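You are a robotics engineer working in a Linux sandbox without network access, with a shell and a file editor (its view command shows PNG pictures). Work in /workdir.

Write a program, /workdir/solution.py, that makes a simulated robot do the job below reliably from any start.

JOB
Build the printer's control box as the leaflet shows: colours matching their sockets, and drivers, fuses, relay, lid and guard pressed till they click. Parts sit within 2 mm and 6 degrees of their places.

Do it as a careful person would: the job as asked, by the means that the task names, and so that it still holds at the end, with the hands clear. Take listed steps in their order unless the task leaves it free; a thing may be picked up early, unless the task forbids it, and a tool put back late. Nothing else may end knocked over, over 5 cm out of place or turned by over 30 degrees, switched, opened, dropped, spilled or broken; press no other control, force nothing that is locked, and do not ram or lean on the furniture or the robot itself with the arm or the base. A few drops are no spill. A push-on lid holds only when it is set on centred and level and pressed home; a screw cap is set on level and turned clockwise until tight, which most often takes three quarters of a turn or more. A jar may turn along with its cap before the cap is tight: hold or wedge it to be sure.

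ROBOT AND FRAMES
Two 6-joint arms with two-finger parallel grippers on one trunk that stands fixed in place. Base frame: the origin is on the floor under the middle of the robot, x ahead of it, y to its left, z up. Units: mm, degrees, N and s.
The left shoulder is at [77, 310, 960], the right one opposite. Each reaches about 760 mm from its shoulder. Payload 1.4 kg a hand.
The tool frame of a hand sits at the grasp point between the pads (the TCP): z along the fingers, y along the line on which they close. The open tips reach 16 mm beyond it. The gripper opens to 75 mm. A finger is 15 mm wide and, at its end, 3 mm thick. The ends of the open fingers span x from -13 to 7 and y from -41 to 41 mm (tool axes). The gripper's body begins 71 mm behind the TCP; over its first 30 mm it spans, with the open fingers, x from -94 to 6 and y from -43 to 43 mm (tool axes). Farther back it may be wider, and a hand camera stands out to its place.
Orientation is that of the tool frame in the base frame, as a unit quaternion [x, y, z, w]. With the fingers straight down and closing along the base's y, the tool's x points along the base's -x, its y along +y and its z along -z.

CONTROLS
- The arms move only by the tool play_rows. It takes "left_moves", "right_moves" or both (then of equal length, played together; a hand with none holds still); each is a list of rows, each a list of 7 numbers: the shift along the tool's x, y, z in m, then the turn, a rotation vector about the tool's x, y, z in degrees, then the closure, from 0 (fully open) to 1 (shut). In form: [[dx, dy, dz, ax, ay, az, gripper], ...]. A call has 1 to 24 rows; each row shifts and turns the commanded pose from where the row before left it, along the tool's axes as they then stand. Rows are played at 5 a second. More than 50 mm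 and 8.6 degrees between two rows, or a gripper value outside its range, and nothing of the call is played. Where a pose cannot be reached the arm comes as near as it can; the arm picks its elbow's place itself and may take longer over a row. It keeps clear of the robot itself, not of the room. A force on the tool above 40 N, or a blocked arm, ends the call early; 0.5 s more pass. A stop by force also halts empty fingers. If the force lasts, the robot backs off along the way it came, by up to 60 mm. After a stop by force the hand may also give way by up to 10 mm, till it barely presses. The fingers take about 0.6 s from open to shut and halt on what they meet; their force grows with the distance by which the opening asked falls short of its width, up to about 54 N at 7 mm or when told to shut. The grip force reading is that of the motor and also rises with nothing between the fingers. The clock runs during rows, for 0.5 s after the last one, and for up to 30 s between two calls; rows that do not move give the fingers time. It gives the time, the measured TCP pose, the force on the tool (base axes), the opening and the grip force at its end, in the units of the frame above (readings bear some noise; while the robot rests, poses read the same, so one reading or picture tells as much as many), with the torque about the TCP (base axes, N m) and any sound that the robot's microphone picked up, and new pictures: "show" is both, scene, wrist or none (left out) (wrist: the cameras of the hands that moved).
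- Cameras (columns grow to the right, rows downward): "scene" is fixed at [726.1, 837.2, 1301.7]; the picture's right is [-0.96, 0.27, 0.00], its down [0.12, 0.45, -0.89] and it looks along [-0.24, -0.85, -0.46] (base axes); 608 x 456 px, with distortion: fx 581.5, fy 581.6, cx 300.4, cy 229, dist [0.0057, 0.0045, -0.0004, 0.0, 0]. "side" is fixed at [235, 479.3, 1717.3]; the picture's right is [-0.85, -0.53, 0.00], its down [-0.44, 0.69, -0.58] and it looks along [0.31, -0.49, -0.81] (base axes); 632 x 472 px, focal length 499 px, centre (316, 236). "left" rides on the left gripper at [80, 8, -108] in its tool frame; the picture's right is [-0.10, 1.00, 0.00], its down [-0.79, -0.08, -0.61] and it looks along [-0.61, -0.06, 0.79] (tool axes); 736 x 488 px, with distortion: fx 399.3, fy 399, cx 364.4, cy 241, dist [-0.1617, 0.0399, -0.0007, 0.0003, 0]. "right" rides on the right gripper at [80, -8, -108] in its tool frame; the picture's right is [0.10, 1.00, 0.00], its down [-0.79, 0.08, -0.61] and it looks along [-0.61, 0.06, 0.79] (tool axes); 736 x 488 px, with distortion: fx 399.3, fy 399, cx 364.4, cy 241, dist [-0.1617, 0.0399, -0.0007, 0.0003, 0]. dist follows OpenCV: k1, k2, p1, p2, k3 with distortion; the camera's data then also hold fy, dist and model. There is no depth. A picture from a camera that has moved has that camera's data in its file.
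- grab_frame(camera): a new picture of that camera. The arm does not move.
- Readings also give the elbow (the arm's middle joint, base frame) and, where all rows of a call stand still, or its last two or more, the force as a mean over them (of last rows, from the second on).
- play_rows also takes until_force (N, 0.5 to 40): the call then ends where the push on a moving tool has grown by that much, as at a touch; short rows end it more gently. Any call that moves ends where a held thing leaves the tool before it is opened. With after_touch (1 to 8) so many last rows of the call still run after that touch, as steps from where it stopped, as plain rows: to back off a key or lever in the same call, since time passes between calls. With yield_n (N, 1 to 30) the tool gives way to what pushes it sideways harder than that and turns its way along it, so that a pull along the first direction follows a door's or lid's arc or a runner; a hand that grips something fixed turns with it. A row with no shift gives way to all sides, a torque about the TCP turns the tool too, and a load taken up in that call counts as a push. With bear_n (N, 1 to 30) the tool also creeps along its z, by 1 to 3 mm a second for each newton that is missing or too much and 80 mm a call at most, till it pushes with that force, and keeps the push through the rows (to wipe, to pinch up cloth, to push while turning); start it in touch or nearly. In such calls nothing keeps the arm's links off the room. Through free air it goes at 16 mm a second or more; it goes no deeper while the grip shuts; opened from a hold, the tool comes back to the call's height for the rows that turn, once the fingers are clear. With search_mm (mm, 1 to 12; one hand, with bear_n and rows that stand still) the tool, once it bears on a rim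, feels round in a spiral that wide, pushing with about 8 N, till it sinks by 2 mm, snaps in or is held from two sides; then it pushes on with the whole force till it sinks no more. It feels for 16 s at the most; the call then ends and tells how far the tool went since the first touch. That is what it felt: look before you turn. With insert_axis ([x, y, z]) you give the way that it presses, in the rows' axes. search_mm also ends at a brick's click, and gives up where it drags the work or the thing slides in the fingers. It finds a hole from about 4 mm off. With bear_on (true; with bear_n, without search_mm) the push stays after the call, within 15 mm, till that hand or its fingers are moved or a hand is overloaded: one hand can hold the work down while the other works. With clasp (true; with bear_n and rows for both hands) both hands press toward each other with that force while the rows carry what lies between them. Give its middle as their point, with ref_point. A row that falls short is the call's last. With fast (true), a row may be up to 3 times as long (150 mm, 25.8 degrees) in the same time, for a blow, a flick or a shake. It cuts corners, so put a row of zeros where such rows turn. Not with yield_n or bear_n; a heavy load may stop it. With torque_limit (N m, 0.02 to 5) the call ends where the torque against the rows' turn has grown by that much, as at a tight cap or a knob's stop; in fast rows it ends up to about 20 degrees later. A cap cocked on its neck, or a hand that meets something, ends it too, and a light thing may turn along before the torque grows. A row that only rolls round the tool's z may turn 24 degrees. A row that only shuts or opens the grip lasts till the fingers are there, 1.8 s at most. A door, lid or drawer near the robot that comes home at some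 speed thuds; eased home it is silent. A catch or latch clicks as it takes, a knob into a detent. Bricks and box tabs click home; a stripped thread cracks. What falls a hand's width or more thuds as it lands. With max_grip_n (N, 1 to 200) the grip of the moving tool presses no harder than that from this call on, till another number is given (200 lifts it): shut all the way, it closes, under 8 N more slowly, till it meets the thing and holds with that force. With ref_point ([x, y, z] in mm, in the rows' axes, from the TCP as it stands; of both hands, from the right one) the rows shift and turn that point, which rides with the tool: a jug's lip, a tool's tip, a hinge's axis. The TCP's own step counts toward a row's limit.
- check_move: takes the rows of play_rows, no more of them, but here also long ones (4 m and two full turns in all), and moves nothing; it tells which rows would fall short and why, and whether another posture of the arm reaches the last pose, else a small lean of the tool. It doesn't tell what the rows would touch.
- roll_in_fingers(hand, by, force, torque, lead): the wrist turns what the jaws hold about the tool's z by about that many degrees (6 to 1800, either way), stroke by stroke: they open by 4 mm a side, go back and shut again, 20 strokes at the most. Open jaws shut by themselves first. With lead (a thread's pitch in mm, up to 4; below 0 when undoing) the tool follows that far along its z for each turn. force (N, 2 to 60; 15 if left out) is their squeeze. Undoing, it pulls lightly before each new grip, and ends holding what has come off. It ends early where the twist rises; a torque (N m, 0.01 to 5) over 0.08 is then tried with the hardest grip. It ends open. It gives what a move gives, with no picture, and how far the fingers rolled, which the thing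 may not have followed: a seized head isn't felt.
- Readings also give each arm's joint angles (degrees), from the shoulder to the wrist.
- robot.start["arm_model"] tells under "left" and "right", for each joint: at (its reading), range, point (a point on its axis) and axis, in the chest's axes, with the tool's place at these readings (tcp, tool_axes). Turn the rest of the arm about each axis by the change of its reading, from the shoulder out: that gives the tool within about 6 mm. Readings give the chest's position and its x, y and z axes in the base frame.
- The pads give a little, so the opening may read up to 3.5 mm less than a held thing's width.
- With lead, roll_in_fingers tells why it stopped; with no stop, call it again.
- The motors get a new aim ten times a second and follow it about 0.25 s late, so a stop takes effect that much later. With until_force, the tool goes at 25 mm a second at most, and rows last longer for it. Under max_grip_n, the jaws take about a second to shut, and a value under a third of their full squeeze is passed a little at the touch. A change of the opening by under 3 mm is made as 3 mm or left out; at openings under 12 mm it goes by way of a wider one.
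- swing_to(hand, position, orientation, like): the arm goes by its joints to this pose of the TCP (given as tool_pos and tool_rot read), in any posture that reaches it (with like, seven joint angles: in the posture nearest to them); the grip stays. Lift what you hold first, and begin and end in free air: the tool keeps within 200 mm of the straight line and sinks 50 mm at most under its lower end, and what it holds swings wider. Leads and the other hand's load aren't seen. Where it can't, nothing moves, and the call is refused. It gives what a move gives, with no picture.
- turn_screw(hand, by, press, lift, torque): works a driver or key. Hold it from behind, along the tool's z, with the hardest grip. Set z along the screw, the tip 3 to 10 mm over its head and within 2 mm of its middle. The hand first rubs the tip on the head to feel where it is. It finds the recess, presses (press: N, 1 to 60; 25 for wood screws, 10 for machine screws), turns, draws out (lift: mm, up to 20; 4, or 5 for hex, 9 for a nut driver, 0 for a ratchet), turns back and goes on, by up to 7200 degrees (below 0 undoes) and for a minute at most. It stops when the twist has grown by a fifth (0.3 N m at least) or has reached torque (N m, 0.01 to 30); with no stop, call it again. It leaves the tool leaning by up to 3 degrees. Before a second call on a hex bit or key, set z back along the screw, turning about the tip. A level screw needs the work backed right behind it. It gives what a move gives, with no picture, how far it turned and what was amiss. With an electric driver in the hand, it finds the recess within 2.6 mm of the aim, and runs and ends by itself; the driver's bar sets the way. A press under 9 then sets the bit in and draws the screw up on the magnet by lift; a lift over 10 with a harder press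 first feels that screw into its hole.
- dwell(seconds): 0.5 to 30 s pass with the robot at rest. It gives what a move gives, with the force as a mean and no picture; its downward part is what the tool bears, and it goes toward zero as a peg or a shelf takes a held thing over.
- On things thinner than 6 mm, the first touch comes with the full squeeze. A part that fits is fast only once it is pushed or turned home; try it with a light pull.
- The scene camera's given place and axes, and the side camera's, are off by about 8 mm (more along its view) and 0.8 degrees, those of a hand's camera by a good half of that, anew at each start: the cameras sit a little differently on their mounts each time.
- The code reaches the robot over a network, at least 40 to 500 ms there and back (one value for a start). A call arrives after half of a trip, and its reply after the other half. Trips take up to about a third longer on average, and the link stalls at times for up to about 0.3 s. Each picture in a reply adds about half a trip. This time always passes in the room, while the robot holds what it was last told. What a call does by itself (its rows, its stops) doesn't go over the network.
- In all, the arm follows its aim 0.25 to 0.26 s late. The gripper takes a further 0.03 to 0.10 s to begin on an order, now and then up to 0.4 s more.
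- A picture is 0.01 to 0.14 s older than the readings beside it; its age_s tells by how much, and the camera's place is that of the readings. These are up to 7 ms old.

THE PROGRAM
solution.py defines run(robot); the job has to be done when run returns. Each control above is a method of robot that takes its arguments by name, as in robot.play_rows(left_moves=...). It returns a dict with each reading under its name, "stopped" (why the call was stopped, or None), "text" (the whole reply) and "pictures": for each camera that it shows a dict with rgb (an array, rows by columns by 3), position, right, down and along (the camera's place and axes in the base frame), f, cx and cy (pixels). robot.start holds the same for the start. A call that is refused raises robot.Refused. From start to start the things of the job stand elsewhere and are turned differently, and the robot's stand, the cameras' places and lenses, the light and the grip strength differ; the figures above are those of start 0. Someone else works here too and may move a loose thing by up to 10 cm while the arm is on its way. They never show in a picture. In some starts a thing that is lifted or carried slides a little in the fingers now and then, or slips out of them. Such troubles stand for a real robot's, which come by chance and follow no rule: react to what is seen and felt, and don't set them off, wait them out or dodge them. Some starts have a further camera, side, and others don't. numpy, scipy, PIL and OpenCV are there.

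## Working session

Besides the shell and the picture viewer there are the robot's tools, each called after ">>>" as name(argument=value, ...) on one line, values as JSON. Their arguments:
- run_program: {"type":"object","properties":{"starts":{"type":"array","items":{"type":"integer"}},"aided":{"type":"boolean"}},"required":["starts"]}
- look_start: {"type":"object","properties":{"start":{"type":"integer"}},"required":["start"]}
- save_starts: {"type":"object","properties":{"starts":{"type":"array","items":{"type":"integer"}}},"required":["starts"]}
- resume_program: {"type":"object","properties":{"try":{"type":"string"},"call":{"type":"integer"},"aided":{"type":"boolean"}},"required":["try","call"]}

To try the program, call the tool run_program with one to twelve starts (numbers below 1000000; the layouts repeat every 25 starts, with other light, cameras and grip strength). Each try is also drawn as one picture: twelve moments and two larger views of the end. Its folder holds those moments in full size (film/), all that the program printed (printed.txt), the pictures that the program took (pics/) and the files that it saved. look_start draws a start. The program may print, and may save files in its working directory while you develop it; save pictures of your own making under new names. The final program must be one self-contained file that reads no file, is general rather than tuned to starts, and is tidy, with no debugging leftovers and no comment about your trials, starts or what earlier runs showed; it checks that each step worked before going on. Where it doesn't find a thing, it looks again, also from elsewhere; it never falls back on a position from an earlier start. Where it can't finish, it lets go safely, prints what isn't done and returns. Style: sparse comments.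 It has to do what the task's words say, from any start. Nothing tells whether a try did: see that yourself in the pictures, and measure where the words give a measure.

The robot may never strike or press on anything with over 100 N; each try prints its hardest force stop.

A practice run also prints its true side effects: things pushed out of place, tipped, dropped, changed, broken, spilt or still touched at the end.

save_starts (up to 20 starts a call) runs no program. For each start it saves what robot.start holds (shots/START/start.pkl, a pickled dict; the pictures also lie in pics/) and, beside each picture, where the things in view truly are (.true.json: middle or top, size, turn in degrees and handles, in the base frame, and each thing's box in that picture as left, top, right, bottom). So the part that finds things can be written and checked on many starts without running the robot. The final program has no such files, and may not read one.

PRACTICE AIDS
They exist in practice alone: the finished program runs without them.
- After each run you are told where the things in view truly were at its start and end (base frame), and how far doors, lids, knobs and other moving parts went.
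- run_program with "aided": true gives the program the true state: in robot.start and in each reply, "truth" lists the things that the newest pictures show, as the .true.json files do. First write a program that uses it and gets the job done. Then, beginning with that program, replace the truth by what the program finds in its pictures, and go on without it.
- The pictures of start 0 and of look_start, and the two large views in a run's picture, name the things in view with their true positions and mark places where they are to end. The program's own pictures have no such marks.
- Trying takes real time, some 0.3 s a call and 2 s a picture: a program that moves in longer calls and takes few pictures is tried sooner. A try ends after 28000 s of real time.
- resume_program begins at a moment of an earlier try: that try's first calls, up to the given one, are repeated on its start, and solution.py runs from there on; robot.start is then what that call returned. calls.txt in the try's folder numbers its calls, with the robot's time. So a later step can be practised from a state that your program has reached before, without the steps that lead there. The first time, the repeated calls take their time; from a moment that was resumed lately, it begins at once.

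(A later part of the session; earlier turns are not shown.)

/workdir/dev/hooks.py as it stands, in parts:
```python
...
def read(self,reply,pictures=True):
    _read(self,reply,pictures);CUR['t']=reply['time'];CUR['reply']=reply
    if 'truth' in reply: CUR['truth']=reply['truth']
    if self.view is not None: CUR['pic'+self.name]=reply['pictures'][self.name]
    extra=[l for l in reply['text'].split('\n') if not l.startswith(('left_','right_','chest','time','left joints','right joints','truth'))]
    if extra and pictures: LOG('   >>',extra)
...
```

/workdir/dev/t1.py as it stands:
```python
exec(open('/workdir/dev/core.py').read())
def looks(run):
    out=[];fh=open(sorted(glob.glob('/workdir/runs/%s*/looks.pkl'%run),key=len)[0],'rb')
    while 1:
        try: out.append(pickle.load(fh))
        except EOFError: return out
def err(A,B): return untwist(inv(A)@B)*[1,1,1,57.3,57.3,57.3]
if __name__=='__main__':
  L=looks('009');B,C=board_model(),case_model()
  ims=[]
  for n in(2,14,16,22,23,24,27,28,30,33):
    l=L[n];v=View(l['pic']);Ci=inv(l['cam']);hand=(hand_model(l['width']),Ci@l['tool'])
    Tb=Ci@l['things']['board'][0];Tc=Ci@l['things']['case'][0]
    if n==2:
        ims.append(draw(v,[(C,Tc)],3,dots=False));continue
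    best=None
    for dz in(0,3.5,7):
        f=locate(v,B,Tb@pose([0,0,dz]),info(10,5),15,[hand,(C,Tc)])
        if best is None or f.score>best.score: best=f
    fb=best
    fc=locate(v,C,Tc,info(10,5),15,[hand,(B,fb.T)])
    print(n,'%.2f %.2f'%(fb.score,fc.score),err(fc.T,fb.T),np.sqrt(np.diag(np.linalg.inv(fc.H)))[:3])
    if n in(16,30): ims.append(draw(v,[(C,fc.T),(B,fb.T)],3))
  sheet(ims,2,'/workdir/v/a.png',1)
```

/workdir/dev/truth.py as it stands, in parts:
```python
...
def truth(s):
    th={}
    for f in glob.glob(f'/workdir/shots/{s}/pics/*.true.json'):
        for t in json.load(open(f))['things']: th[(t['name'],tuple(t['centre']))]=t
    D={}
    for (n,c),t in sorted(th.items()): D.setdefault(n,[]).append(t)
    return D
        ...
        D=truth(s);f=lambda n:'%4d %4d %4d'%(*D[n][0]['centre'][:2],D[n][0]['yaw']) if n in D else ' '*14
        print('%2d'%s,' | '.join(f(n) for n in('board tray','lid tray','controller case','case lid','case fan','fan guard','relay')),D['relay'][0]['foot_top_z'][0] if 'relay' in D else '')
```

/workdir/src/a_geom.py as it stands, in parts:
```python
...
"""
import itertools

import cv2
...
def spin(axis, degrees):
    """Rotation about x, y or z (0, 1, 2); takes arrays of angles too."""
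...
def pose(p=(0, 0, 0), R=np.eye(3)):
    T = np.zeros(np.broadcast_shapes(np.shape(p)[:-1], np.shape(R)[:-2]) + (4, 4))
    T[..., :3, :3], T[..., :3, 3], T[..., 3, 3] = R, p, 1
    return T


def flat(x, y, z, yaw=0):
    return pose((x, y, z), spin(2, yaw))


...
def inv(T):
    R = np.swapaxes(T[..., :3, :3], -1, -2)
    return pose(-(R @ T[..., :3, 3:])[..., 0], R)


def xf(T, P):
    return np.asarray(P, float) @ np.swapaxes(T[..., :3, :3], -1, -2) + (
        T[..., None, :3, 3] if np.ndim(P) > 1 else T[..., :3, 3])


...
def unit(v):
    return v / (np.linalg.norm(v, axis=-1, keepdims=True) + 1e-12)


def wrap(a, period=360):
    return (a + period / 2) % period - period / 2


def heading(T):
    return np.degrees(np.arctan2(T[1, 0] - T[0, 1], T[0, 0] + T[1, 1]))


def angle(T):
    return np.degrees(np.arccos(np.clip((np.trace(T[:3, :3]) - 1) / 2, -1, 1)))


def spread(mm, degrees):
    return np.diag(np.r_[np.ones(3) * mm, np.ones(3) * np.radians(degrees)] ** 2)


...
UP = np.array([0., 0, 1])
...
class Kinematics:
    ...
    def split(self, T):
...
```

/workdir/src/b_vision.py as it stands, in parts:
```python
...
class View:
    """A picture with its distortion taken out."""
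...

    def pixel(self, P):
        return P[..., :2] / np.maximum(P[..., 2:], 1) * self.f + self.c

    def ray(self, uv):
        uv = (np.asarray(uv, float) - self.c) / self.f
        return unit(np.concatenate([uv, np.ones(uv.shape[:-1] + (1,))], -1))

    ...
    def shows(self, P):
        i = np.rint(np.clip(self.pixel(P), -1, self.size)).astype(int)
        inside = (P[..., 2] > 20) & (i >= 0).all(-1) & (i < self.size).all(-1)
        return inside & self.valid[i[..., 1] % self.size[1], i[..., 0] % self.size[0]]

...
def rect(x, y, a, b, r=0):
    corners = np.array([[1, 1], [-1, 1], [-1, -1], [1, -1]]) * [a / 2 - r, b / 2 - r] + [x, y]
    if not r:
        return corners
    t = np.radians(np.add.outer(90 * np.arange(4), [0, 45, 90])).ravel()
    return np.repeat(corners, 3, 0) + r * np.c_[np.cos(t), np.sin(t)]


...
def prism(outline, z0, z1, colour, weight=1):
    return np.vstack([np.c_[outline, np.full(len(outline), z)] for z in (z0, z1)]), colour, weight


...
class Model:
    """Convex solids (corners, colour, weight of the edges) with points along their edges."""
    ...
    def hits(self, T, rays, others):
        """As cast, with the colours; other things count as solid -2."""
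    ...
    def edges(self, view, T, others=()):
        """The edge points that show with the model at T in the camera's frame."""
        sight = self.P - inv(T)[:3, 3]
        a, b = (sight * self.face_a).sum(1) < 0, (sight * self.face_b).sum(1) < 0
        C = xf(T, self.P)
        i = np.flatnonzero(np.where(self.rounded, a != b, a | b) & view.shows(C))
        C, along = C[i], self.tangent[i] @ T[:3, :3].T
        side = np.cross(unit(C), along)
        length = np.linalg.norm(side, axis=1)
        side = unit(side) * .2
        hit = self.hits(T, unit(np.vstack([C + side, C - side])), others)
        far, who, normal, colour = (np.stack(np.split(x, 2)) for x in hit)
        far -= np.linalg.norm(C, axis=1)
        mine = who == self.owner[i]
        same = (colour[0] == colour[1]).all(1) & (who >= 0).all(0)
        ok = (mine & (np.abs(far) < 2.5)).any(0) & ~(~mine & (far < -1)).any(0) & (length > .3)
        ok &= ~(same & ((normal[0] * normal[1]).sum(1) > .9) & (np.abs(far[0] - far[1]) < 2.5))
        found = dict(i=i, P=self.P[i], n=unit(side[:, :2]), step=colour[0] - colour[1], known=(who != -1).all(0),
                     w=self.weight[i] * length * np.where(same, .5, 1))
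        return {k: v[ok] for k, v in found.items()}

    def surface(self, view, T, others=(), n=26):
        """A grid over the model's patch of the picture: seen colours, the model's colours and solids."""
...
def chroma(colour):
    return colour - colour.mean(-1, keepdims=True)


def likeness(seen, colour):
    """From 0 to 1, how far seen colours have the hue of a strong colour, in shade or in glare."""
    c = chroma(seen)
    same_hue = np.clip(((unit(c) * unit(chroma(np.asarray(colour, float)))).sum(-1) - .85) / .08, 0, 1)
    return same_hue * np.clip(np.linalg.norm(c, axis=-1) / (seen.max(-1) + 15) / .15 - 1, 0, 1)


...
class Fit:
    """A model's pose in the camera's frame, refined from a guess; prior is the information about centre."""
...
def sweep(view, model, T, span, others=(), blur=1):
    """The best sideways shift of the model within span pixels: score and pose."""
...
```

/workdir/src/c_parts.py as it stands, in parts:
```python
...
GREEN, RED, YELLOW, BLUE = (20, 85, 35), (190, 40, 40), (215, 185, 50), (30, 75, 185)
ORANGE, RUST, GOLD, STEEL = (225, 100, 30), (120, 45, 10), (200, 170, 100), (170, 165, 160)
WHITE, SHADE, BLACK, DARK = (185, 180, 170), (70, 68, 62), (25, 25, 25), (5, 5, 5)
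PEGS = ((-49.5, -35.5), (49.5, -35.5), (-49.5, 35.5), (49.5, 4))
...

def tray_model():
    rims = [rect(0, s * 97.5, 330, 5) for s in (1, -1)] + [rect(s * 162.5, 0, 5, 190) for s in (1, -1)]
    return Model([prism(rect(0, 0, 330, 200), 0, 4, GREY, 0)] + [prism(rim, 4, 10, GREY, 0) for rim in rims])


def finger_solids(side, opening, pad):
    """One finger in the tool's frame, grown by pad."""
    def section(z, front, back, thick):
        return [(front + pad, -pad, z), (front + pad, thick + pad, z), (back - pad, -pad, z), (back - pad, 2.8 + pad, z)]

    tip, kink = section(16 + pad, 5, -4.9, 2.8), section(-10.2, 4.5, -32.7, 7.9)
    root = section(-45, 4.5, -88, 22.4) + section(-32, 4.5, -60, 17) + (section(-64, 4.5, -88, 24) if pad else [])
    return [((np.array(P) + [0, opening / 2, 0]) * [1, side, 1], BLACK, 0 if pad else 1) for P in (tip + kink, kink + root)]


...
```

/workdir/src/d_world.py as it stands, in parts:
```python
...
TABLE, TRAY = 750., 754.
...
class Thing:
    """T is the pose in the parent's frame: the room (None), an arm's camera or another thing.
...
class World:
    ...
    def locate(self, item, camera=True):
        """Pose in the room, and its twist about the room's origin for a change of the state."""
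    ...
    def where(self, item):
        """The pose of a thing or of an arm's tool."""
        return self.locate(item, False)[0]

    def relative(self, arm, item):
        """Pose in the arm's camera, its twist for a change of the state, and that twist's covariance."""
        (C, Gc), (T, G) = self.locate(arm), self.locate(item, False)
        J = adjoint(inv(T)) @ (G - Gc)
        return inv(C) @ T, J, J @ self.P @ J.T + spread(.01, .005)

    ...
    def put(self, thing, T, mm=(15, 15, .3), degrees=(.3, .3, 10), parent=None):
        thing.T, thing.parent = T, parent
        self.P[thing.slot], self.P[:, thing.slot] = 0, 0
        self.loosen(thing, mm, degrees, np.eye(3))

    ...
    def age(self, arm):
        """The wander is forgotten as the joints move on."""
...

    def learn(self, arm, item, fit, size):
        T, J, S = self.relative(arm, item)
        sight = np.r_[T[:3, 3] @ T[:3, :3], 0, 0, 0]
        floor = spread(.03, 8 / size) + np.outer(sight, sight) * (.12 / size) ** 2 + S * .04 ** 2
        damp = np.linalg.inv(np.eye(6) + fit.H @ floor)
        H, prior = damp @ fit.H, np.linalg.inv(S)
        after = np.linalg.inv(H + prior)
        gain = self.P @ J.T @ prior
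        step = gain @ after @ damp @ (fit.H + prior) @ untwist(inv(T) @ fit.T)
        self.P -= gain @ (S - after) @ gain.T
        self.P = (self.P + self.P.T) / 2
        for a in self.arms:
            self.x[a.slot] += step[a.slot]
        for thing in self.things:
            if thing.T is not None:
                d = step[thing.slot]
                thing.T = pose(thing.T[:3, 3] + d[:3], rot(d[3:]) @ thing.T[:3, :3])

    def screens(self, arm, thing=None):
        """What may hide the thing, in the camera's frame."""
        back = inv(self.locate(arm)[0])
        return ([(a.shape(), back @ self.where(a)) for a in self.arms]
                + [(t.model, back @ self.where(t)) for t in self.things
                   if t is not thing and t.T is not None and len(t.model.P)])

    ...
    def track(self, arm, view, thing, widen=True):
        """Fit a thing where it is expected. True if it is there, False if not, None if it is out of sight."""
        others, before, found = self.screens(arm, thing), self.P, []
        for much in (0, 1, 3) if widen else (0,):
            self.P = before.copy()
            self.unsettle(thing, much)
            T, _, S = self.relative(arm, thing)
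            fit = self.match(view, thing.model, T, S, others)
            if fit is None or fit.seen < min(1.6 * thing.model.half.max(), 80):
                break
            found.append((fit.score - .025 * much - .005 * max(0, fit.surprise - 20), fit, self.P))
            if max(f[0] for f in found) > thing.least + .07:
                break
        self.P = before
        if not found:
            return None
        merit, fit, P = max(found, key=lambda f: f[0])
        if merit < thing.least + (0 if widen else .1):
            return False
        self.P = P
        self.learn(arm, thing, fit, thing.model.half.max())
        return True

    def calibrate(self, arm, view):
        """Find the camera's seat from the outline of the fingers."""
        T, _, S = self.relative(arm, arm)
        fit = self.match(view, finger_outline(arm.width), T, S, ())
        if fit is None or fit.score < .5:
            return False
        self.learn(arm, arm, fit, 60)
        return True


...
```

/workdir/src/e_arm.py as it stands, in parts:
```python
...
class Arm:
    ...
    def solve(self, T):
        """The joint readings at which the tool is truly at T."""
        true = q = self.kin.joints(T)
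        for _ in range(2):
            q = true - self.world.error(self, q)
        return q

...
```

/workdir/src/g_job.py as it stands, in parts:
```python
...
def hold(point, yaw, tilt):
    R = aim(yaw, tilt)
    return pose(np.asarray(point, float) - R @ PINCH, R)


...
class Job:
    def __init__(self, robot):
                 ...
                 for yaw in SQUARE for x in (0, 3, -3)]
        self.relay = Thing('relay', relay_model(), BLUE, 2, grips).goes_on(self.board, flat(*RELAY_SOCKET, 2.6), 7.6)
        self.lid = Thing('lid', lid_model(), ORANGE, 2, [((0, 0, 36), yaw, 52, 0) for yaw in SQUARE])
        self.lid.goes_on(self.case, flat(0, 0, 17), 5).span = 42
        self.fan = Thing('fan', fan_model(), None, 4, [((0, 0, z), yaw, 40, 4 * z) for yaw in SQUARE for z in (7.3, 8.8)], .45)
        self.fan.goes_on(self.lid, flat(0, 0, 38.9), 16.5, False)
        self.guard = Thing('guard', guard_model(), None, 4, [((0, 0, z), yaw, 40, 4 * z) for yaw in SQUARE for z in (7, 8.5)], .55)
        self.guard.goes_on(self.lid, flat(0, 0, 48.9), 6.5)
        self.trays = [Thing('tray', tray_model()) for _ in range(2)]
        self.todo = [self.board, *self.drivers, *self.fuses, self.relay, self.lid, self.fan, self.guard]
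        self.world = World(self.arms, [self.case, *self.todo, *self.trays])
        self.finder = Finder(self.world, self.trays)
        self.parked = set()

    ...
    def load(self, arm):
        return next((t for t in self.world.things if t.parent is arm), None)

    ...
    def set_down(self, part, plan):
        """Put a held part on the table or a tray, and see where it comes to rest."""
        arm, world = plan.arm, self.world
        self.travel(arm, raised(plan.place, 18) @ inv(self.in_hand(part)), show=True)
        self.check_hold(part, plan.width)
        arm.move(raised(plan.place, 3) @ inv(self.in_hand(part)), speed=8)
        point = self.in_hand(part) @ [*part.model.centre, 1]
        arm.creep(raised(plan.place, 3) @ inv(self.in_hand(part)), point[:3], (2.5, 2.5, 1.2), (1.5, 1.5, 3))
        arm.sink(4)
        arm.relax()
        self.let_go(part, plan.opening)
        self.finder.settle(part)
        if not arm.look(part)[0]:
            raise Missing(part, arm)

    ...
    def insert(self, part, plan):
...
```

View /workdir/v/a.png

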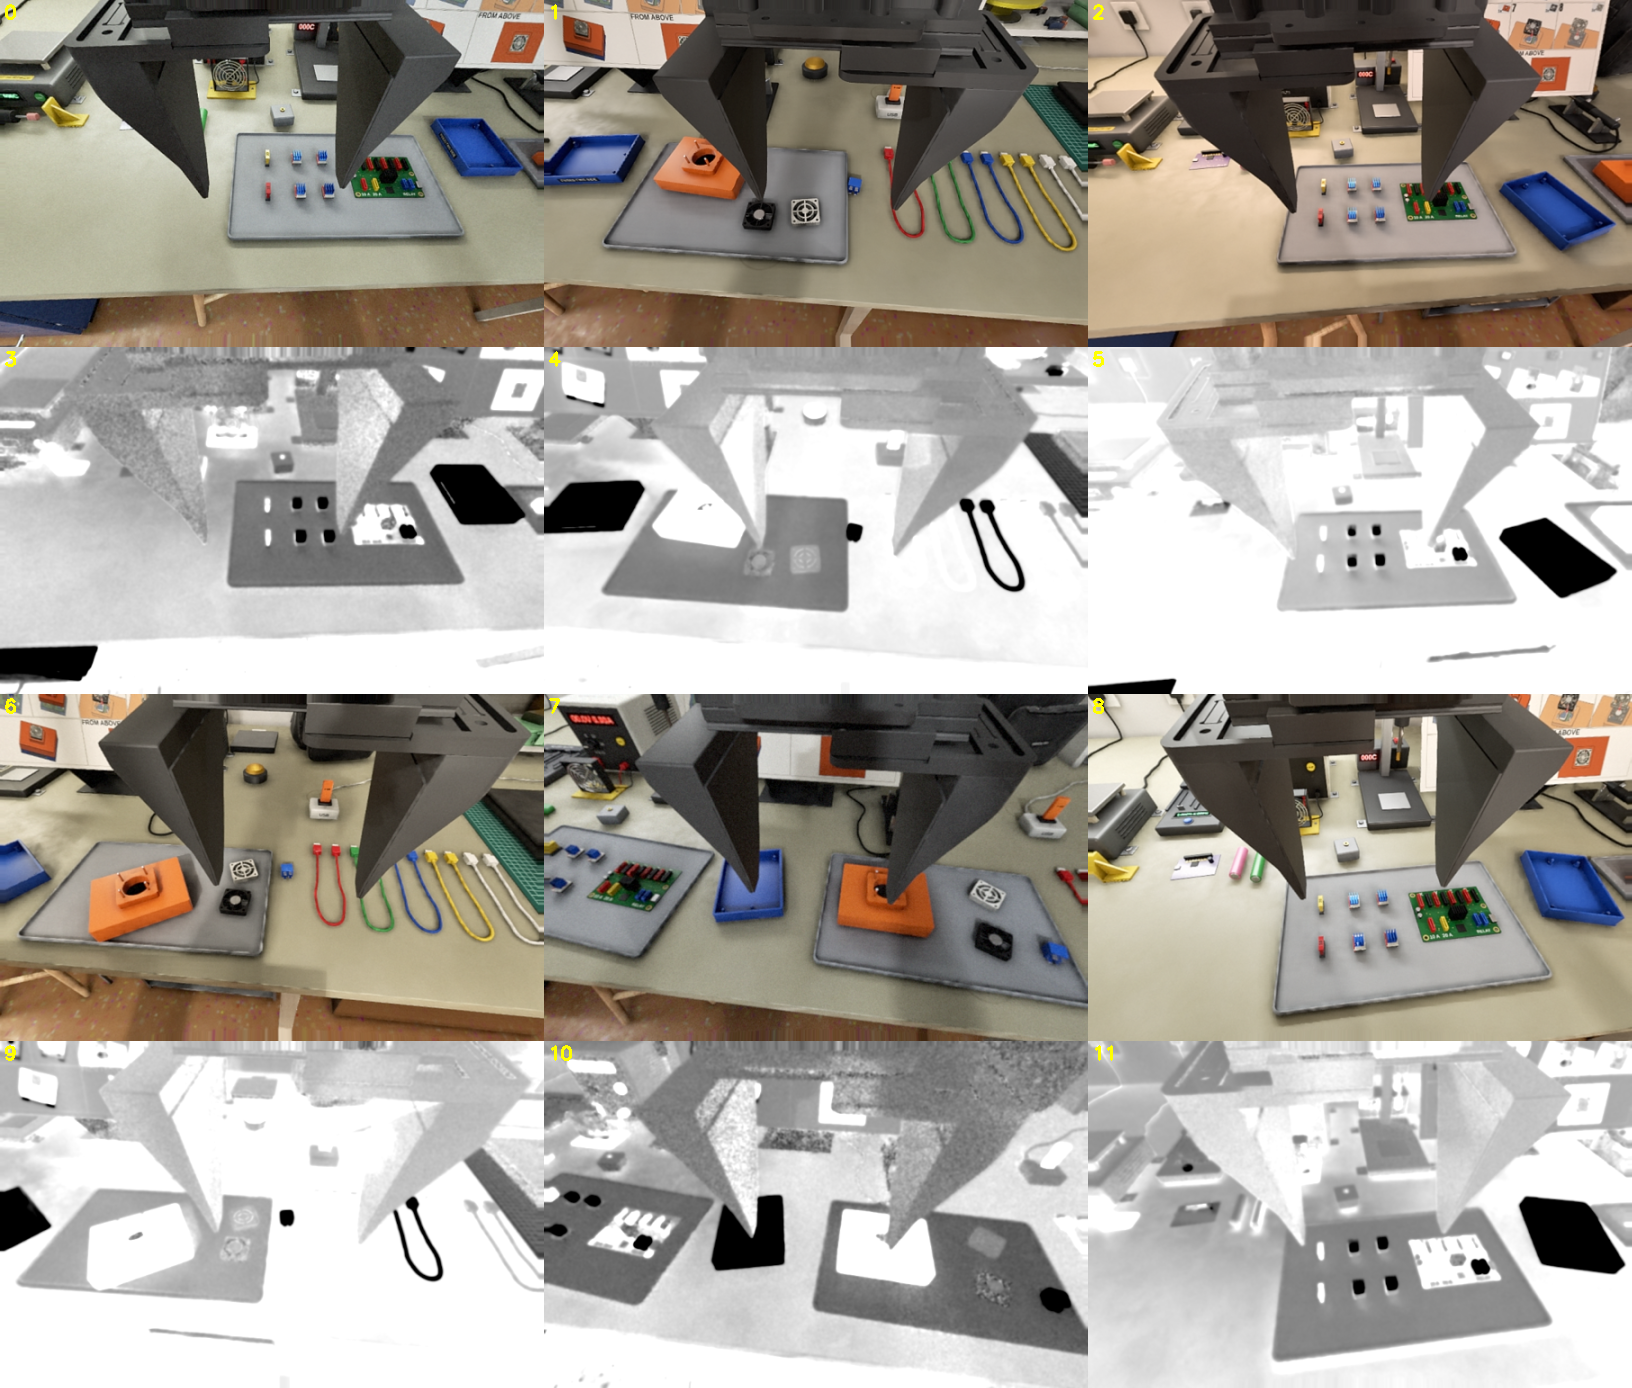

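```bash
cd /workdir && python - <<'E'
import sys;sys.path.insert(0,'dev')
from truth import truth
print([(t['size'],t['foot_top_z']) for s in (0,3) for k in('board tray','lid tray') for t in truth(s)[k]])
p='src/b_vision.py';s=open(p).read()
s=s.replace('''    def pixel(self, P):''','''    @functools.cached_property
    def even(self):
        """The picture with light and shade divided out, in which faint tints stand out."""
        view, image = copy.copy(self), cv2.GaussianBlur(self.image, (0, 0), 1.2)
        view.image = view.soft = 500 * chroma(image) / (image.mean(2, keepdims=True) + 10)
        view.slopes = {}
        return view

    def pixel(self, P):''')
s=s.replace("np.where(self.rounded, a != b, a | b) & view.shows(C))","np.where(self.rounded, a != b, a | b) & (self.weight > 0) & view.shows(C))")
s=s.replace('''    c = chroma(seen)
    same_hue = np.clip(((unit(c) * unit(chroma(np.asarray(colour, float)))).sum(-1) - .85) / .08, 0, 1)
    return same_hue * np.clip(np.linalg.norm(c, axis=-1) / (seen.max(-1) + 15) / .15 - 1, 0, 1)
''','''    c, least = chroma(seen), .27 if colour == YELLOW else .15
    same_hue = np.clip((unit(c) @ unit(chroma(np.array(colour, float))) - .85) / .08, 0, 1)
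    return same_hue * np.clip((np.linalg.norm(c, axis=-1) / (seen.max(-1) + 15) - least) / .15, 0, 1)
''')
open(p,'w').write(s)
p='src/a_geom.py';s=open(p).read()
s=s.replace("import itertools\n","import copy\nimport functools\nimport itertools\n")
open(p,'w').write(s)
p='src/c_parts.py';s=open(p).read()
a=s.index("def tray_model");b=s.index("def finger_solids")
s=s[:a]+'''def tray_model():
    rims = [rect(0, s * 97.5, 330, 5) for s in (1, -1)] + [rect(s * 162.5, 0, 5, 190) for s in (1, -1)]
    model = Model([prism(rect(0, 0, 329, 199), 0, 4, SLATE, 0)] + [prism(rim, 0, 9, SLATE) for rim in rims], 4, True)
    model.weight *= (np.abs(model.P[:, :2]) > [164.9, 99.9]).any(1) & (np.abs(model.P[:, :2]) < [155, 90]).any(1)
    return model


'''+s[b:]
s=s.replace("WHITE, SHADE, BLACK, DARK = (185, 180, 170), (70, 68, 62), (25, 25, 25), (5, 5, 5)","WHITE, SHADE, BLACK, DARK, SLATE = (185, 180, 170), (70, 68, 62), (25, 25, 25), (5, 5, 5), (100, 100, 150)")
open(p,'w').write(s)
p='src/d_world.py';s=open(p).read()
s=s.replace("if t is not thing and t.T is not None and len(t.model.P)])","if t is not thing and t.T is not None and t.colour != SLATE])")
s=s.replace("""        others, before, found = self.screens(arm, thing), self.P, []
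""","""        others, before, found = self.screens(arm, thing), self.P, []
        view = view.even if thing.colour == SLATE else view
""")
s=s.replace("self.learn(arm, thing, fit, thing.model.half.max())","self.learn(arm, thing, fit)").replace("self.learn(arm, arm, fit, 60)","self.learn(arm, arm, fit)")
s=s.replace("""    def learn(self, arm, item, fit, size):
        T, J, S = self.relative(arm, item)
        sight = np.r_[T[:3, 3] @ T[:3, :3], 0, 0, 0]
        floor = spread(.03, 8 / size) + np.outer(sight, sight) * (.12 / size) ** 2 + S * .04 ** 2
""","""    def learn(self, arm, item, fit):
        T, J, S = self.relative(arm, item)
        sight = np.r_[T[:3, 3] @ T[:3, :3], 0, 0, 0]
        size = 60 if item is arm else item.model.half.max()
        floor = spread(.03, 8 / size) + np.outer(sight, sight) * (.12 / size) ** 2 + S * .04 ** 2
        if item is not arm and item.colour == SLATE:
            floor += spread(np.array([1, 1, 4]), np.array([1, 1, .3]))
""")
s=s.replace("if merit < thing.least + (0 if widen else .1):","if merit < thing.least + (0 if widen else .07):")
open(p,'w').write(s)
p='src/g_job.py';s=open(p).read()
s=s.replace("Thing('tray', tray_model())","Thing('tray', tray_model(), SLATE, 2)")
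open(p,'w').write(s)
E
cat > src/f_find.py <<'E'
# ---------------------------------------------------------------- finding things

def resting_turns(model):
    """Rotations at which a thing lies still: on its feet and, if it is small, on any broad face of its hull."""
    if model.half.max() > 15:
        return [np.eye(3)]
    planes = np.unique(ConvexHull(model.corners).equations.round(3), axis=0)
    heights = planes[:, :3] @ model.centre + planes[:, 3]
    feet = model.centre - planes[:, :3] * heights[:, None]
    steady = (feet @ planes[:, :3].T + planes[:, 3] < .02).all(1)
    return [Rotation.align_vectors(-UP, n)[0].as_matrix() for n in planes[steady, :3]]


def apart(thing, A, B):
    """The angle between two poses of a thing, given its symmetry."""
    return min(angle(inv(A) @ B @ flat(0, 0, 0, k * 360 / thing.turns)) for k in range(thing.turns))


def agreement(view, model, T, others):
    """From 0 to 1, how well the model's strong colours cover those in the picture."""
    seen, colour, who = model.surface(view, T, others, 40)
    shares = []
    for hue in {BLUE, RED, YELLOW, GREEN, ORANGE} & {solid[1] for solid in model.solids}:
        a, b = likeness(seen, hue)[who > -2], (colour == hue).all(1)[who > -2]
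        shares.append((np.minimum(a, b).sum() + 3) / (np.maximum(a, b).sum() + 3))
    return np.mean(shares) if shares else 1.


class Finder:
    AREA = np.stack(np.mgrid[200:720, -720:680], -1).astype(np.float32)

    def __init__(self, world, trays):
        self.world, self.trays = world, trays

    def floor(self, point):
        """The height of the table or tray under a point."""
        on = any((np.abs(xf(inv(self.world.where(t)), point)[:2]) < t.model.half[:2]).all()
                 for t in self.trays if t.T is not None)
        return TRAY if on else TABLE

    def lay(self, model, point, R):
        """The pose of a model that rests at this turn with its middle over the point."""
        low = ((model.corners - model.centre) @ R[2]).min()
        return pose(np.r_[point[:2], self.floor(point) - low] - R @ model.centre, R)

    def settle(self, thing, T, mm=3, degrees=3):
        """Expect a thing near T, tipped onto its nearest face."""
        normal = max((R[2] for R in resting_turns(thing.model)), key=lambda n: n @ T[2, :3])
        R = Rotation.align_vectors(UP, T[:3, :3] @ normal)[0].as_matrix() @ T[:3, :3]
        unsure = 3 if any(t.T is None for t in self.trays) else .4
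        level = 2 if thing.model.half.max() < 15 else .3
        self.world.put(thing, self.lay(thing.model, xf(T, thing.model.centre), R), (mm, mm, unsure), (level, level, degrees))

    def unhidden(self, arm, view):
        """Which pixels show neither a hand nor a known thing."""
        mask = view.valid.astype(np.uint8)
        for model, T in self.world.screens(arm):
            for corners, _, _ in model.solids:
                P = xf(T, corners)
                if P[:, 2].min() > 10:
                    cv2.fillConvexPoly(mask, cv2.convexHull(np.int32(view.pixel(P))), 0)
        return cv2.erode(mask, np.ones((9, 9), np.uint8))

    def from_above(self, arm, view, z, step=1):
        """The picture laid out on a level plane: its points, their colours and which of them show."""
        points = np.insert(self.AREA[::step, ::step], 2, z, 2)
        P = xf(inv(self.world.locate(arm)[0]), points)
        uv = np.float32(view.pixel(P))
        shown = cv2.remap(self.unhidden(arm, view), uv[..., 0], uv[..., 1], cv2.INTER_NEAREST) > 0
        return points, view.colours(uv), shown & (P[..., 2] > 20)

    def find_tray(self, arm, view, tray):
        """Look for a rectangle of the tray's size that is less yellow than the table."""
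        points, colours, shown = self.from_above(arm, view.even, TABLE + 6, 2)
        tint = cv2.GaussianBlur(colours[..., 2], (0, 0), 1.5)
        slope = np.stack(np.gradient(tint))
        size = np.linalg.norm(slope, axis=0)
        slope *= shown * size / (size ** 2 + 4) * (size < 25)
        for other in self.trays:
            if other.T is not None:
                slope *= (np.abs(xf(inv(self.world.where(other)), points)[..., :2]) > other.model.half[:2] + 15).any(-1)
        best = 0, None
        for yaw in np.arange(0, 180, 2.5):
            box = np.zeros((220, 220), np.float32)
            cv2.fillConvexPoly(box, np.int32(rect(0, 0, 165, 100) @ spin(2, yaw)[1::-1, :2].T + 110.5), 1)
            score = sum(cv2.filter2D(s, -1, k, borderType=cv2.BORDER_CONSTANT) for s, k in zip(slope, np.gradient(box)))
            if score.max() / 530 > best[0]:
                best = score.max() / 530, flat(*points.reshape(-1, 3)[score.argmax(), :2], TABLE, yaw)
        self.tray_score = best[0]
        if best[0] > .45:
            self.world.put(tray, best[1], (8, 8, .3), (.2, .2, 2))
            if self.world.track(arm, view, tray, False):
                return True
            tray.T = None
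        return False

    def spots(self, arm, view, thing):
        """Points at which the picture may show the thing, the likeliest first."""
        return self.blobs(arm, view, thing) if thing.colour else self.patterns(arm, view, thing.model)

    def blobs(self, arm, view, thing):
        mask = (likeness(view.soft, thing.colour) > .5) * self.unhidden(arm, view)
        mask = cv2.morphologyEx(mask, cv2.MORPH_CLOSE, np.ones((5, 5), np.uint8))
        stats, centres = (a[1:] for a in cv2.connectedComponentsWithStats(mask)[2:])
        C, half, rays = self.world.locate(arm)[0], thing.model.half, view.ray(centres)
        ranges = (C[2, 3] - TRAY - half[2]) / np.maximum(-rays @ C[2, :3], .05)
        points = xf(C, rays * ranges[:, None])
        share = stats[:, 4] * (ranges / view.f) ** 2 * rays[:, 2] ** 3 / (4 * np.sort(half)[1:].prod())
        ok = (share > .12) & (share < 1.7) & (points[:, :2] > self.AREA[0, 0]).all(1) & (points[:, :2] < self.AREA[-1, -1]).all(1)
        return list(points[ok][np.argsort(np.abs(np.log(share[ok] / .7)))])

    def patterns(self, arm, view, model):
        points, colours, shown = self.from_above(arm, view, TRAY - 1 + 2 * model.half[2])
        light, score = np.sqrt(np.maximum(colours.mean(2), 0)), -1
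        rays = unit(np.insert(np.stack(np.mgrid[-24:25, -24:25], -1).reshape(-1, 2), 2, -2000, 1))
        for yaw in range(0, 90, 15):
            pattern = model.hits(flat(0, 0, -2000 - 2 * model.half[2], yaw), rays, ())[3].mean(1).reshape(49, 49)
            pattern = cv2.GaussianBlur(np.sqrt(pattern, dtype=np.float32), (0, 0), 1)
            score = np.maximum(score, cv2.matchTemplate(light, pattern, cv2.TM_CCOEFF_NORMED))
        score = np.pad(score, 24) * shown
        peaks = (score == cv2.dilate(score, np.ones((41, 41), np.uint8))) & (score > .55)
        self.peaks = np.sort(score[peaks])[::-1]
        return list(points[peaks][np.argsort(-score[peaks])][:3] - UP * model.half[2])

    def identify(self, arm, view, thing, point):
        """Put a thing at the resting pose that best explains the picture about a point.

        Returns by how much that pose leads other turns of it, or None if none fits.
        """
        world, model = self.world, thing.model
        C, others = world.locate(arm)[0], world.screens(arm, thing)
        radius = view.f * np.linalg.norm(model.half) / np.linalg.norm(point - C[:3, 3])
        blur = 1 + int(radius / 50)
        turns = []
        for R, yaw in itertools.product(resting_turns(model), np.arange(0, 360, 15 if radius < 40 else 10 if model.half[0] < 30 else 5)):
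            if all(apart(thing, pose(R=spin(2, yaw) @ R), T) > 2 for T in turns[-400:] if thing.turns > 1):
                turns.append(pose(R=spin(2, yaw) @ R))
        tries = [sweep(view, model, inv(C) @ self.lay(model, point, T[:3, :3]), int(radius / 2) + 8, others, blur) for T in turns]
        fits = []
        for k in sorted(range(len(tries)), key=lambda k: -tries[k][0])[:12]:
            self.settle(thing, pose(xf(C @ tries[k][1], model.centre) - turns[k][:3, :3] @ model.centre, turns[k][:3, :3]), 15, 10)
            T, _, S = world.relative(arm, thing)
            fit = Fit(view, model, tries[k][1], T, np.linalg.inv(S), others, (5 * blur, 3 * blur, 4, 2.5, 1.5))
            if fit.seen:
                fit.colours, fit.start = agreement(view, model, fit.T, others), thing.T
                fit.merit = (fit.score - .3) * fit.seen + 60 * fit.colours - .5 * fit.surprise
                fits.append(fit)
        thing.T = None
        best = self.best = max(fits, key=lambda f: f.merit, default=None)
        if best is None or best.score < thing.least + .05 or best.colours < .5 or best.seen < 2.5 * model.half.max():
            return None
        self.settle(thing, best.start, 15, 10)
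        world.learn(arm, thing, best)
        return best.merit - max((f.merit for f in fits if apart(thing, f.T, best.T) > 30), default=0)
E
sed -i 's/self.finder.settle(part)/self.finder.settle(part, world.where(part))/' src/g_job.py
cat > dev/t20.py <<'E'
exec(open('/workdir/dev/t1.py').read().split("if __name__")[0])
class Fake: pass
NM={'case':'controller case','board':'main board','lid':'case lid','fan':'case fan','guard':'fan guard','relay':'relay','tray':'tray','red fuse':'blade fuse','yellow fuse':'blade fuse','driver 1':'stepper driver'}
for s in map(int,sys.argv[1:]):
    d=f'/workdir/runs/012_start{s}';r=Fake();r.start,=pickle.load(open(d+'/start.pkl','rb'));TR=pickle.load(open(d+'/truth.pkl','rb'))
    j=Job(r);w=j.world;F=j.finder;L=looks(f'012_start{s}')
    def near(th,p):
        ts=[t for t in TR if NM[th.name] in t['name']];t=min(ts,key=lambda t:np.linalg.norm(np.array(t['centre'])-p));return t,np.linalg.norm((np.array(t['centre'])-p)[:2])
    for a in j.arms: w.calibrate(a,a.view);w.calibrate(a,a.view)
    print('== start',s)
    for n in(1,2,0,3,5,6,4,7):
        l=L[n];a=j.left if l['hand']=='left' else j.right;o=j.right if a is j.left else j.left
        o.q=o.solve(hold((270,np.sign(o.kin.base[1])*400,950),0,0));a.q=l['q'];v=View(l['pic']);w.age(a);out=[];t0=time.time()
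        for th in(j.board,j.lid,j.case,*j.trays):
            if th.T is not None:
                k=w.track(a,v,th,False)
                if k is False: out.append('lost '+th.name)
        for th in(j.board,j.lid,j.case):
            for p in (F.spots(a,v,th) if th.T is None else ()):
                m=F.identify(a,v,th,p);b=F.best;t,dd=near(th,p)
                out.append('%s d%.0f %s'%(th.name,dd,'-' if b is None else '%.2f c%.2f n%d'%(b.score,b.colours,b.seen))+(' OK m%.0f y%.0f'%(m,wrap(heading(th.T)-t['yaw'],360/th.turns)) if m is not None else ''))
                if m is not None: break
        for th in j.trays:
            if th.T is None:
                k=F.find_tray(a,v,th);out.append('tray %.2f %s'%(F.tray_score,k));break
        for th in(j.drivers[0],*j.fuses,j.relay,j.fan,j.guard):
            ps=F.spots(a,v,th)
            if ps: out.append(th.name[:3]+' '+','.join('%.0f'%near(th,p)[1] for p in ps)+('' if th.colour else str(F.peaks[:3])))
        print(n,'%.0fs'%(time.time()-t0),'; '.join(out))
    print('  final',[(th.name,(xf(th.T,th.model.centre)-near(th,th.T[:3,3])[0]['centre']).round().tolist(),round(wrap(heading(th.T)-near(th,th.T[:3,3])[0]['yaw'],360/th.turns),1)) if th.T is not None else (th.name,None) for th in(j.board,j.lid,j.case,*j.trays)])
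E
python dev/t20.py 0 4 2>&1 | sed 's/np.float64//g'
```

```text
[([330.0, 200.0, 10.0], [750.0, 760.0]), ([330.0, 200.0, 9.0], [750.0, 759.0]), ([330.0, 200.0, 10.0], [750.0, 760.0]), ([330.0, 200.0, 9.0], [750.0, 759.0])]
== start 0
1 7s board d6 0.48 c0.65 n768; lid d522 0.23 c0.70 n150; case d9 0.69 c0.95 n384 OK m4 y-0; tray 0.83 True; dri 127,10,11,11,11; red 216,193,12,148,183,171,255; yel 165,321; rel 617,741,740,783,783; fan 715,526[0.58 0.56]
2 7s board d37 0.52 c0.74 n847 OK m319 y-0; lid d31 0.75 c0.89 n335 OK m131 y1; tray 0.48 True; dri 17; red 193,18,160,185; yel 19; rel 790
0 1s dri 13,12,14,15; red 404,374,322,264,261,390,239,354,18,293,393,367,295,339; yel 323,19; rel 744,744,787,787; fan 717[0.66]
3 1s lost board; dri 16,16; red 278,440,265,307,290,293,464,296,312,320,303,327,291; yel 439,289; rel 747,745; fan 643[0.57]; gua 14[0.76]
5 1s red 758,535,686,717,595,467,486,634,550,575,509; yel 1005,682; fan 9[0.75]; gua 9[0.67]
6 1s lost board; lost tray; dri 22,725,22,16; red 267,430,751,579,373,470,289,522,372,332,412,315,351,605,657; yel 621,543,495,751,272,288; rel 761,22,802,753; fan 11,708,187[0.74 0.63 0.56]
4 1s lost board; dri 729,923; red 429,489,570,521,786,461,609,524,515,401,629,472,742,495,659,668,523,647,514,584,484,618,654,469,529,603,463,515,688,480,677,561,636; yel 489,620,579; rel 17,183; fan 9,421[0.65 0.55]; gua 10[0.74]
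7 1s lost board; lost case; dri 723,21,23,23,22,883; red 23,422,180,379,373,374,439,364,624,510,337,397,587,508,497,616,424,342,350,526,539,445,422,455,402,533,484,416,318; yel 22,629; rel 762,806,806,763,23,163; fan 250[0.56]
  final [('board', [-14.0, 9.0, -0.0], (1.0)), ('lid', [-6.0, 8.0, -0.0], (1.6)), ('case', [-10.0, 10.0, 0.0], (0.8)), ('tray', [-15.0, 9.0, -1.0], (0.7)), ('tray', [-4.0, 8.0, 0.0], (1.6))]
== start 4
1 8s board d17 0.43 c0.58 n735; lid d455 0.06 c0.50 n267; case d7 0.59 c0.97 n354 OK m2 y2; tray 0.77 True; dri 125,5,6,256,4,5; red 4,140,146,162,162,516; yel 163,182,143,6,146; rel 532,658,655,944,701,697; fan 765,296[0.62 0.56]
2 7s lost case; board d30 0.41 c0.58 n785; lid d14 0.70 c0.86 n360 OK m157 y1; tray 0.51 True; dri 626,121,13,14,14,13; red 12,152,141,171,137,208,129,184; yel 149,13,159; rel 25,536,670,712,707,664; fan 760[0.59]; gua 10[0.74]
0 1s dri 8,10,8,9; red 369,160,184,141,136,9; yel 155,334,259,161; rel 663,658,706,701; fan 769,738,794[0.66 0.56 0.56]
3 1s lost case; lost tray; dri 628,14,13,13; red 11,167,871,208,184,408; yel 378,11,461,439; rel 23,711,669,705; fan 1003[0.55]; gua 10[0.65]
5 4s board d774 0.13 c0.09 n950; dri 643; red 487,458,507; yel 980,467; rel 11; fan 6[0.81]; gua 6[0.83]
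6 3s lost tray; board d27 0.54 c0.65 n866 OK m262 y0; dri 12; red 788,906,692,318,390; yel 783; rel 663; fan 4,744,454[0.64 0.62 0.58]; gua 4[0.87]
4 1s lost board; dri 648,321; red 584; yel 662,619,383; rel 17,472; fan 3[0.76]; gua 4[0.87]
7 1s lost board; lost tray; dri 13,15,12,12,909; red 9,164,370,661,507,673,479; yel 8,660; rel 668,711,704,662,262; fan 4,487[0.67 0.56]
  final [('board', [-3.0, 3.0, -0.0], (-0.2)), ('lid', [-3.0, 3.0, -1.0], (0.2)), ('case', [-3.0, 3.0, -1.0], (-0.5)), ('tray', [-3.0, 4.0, -1.0], (-0.3)), ('tray', [-3.0, 2.0, 0.0], (0.3))]
```

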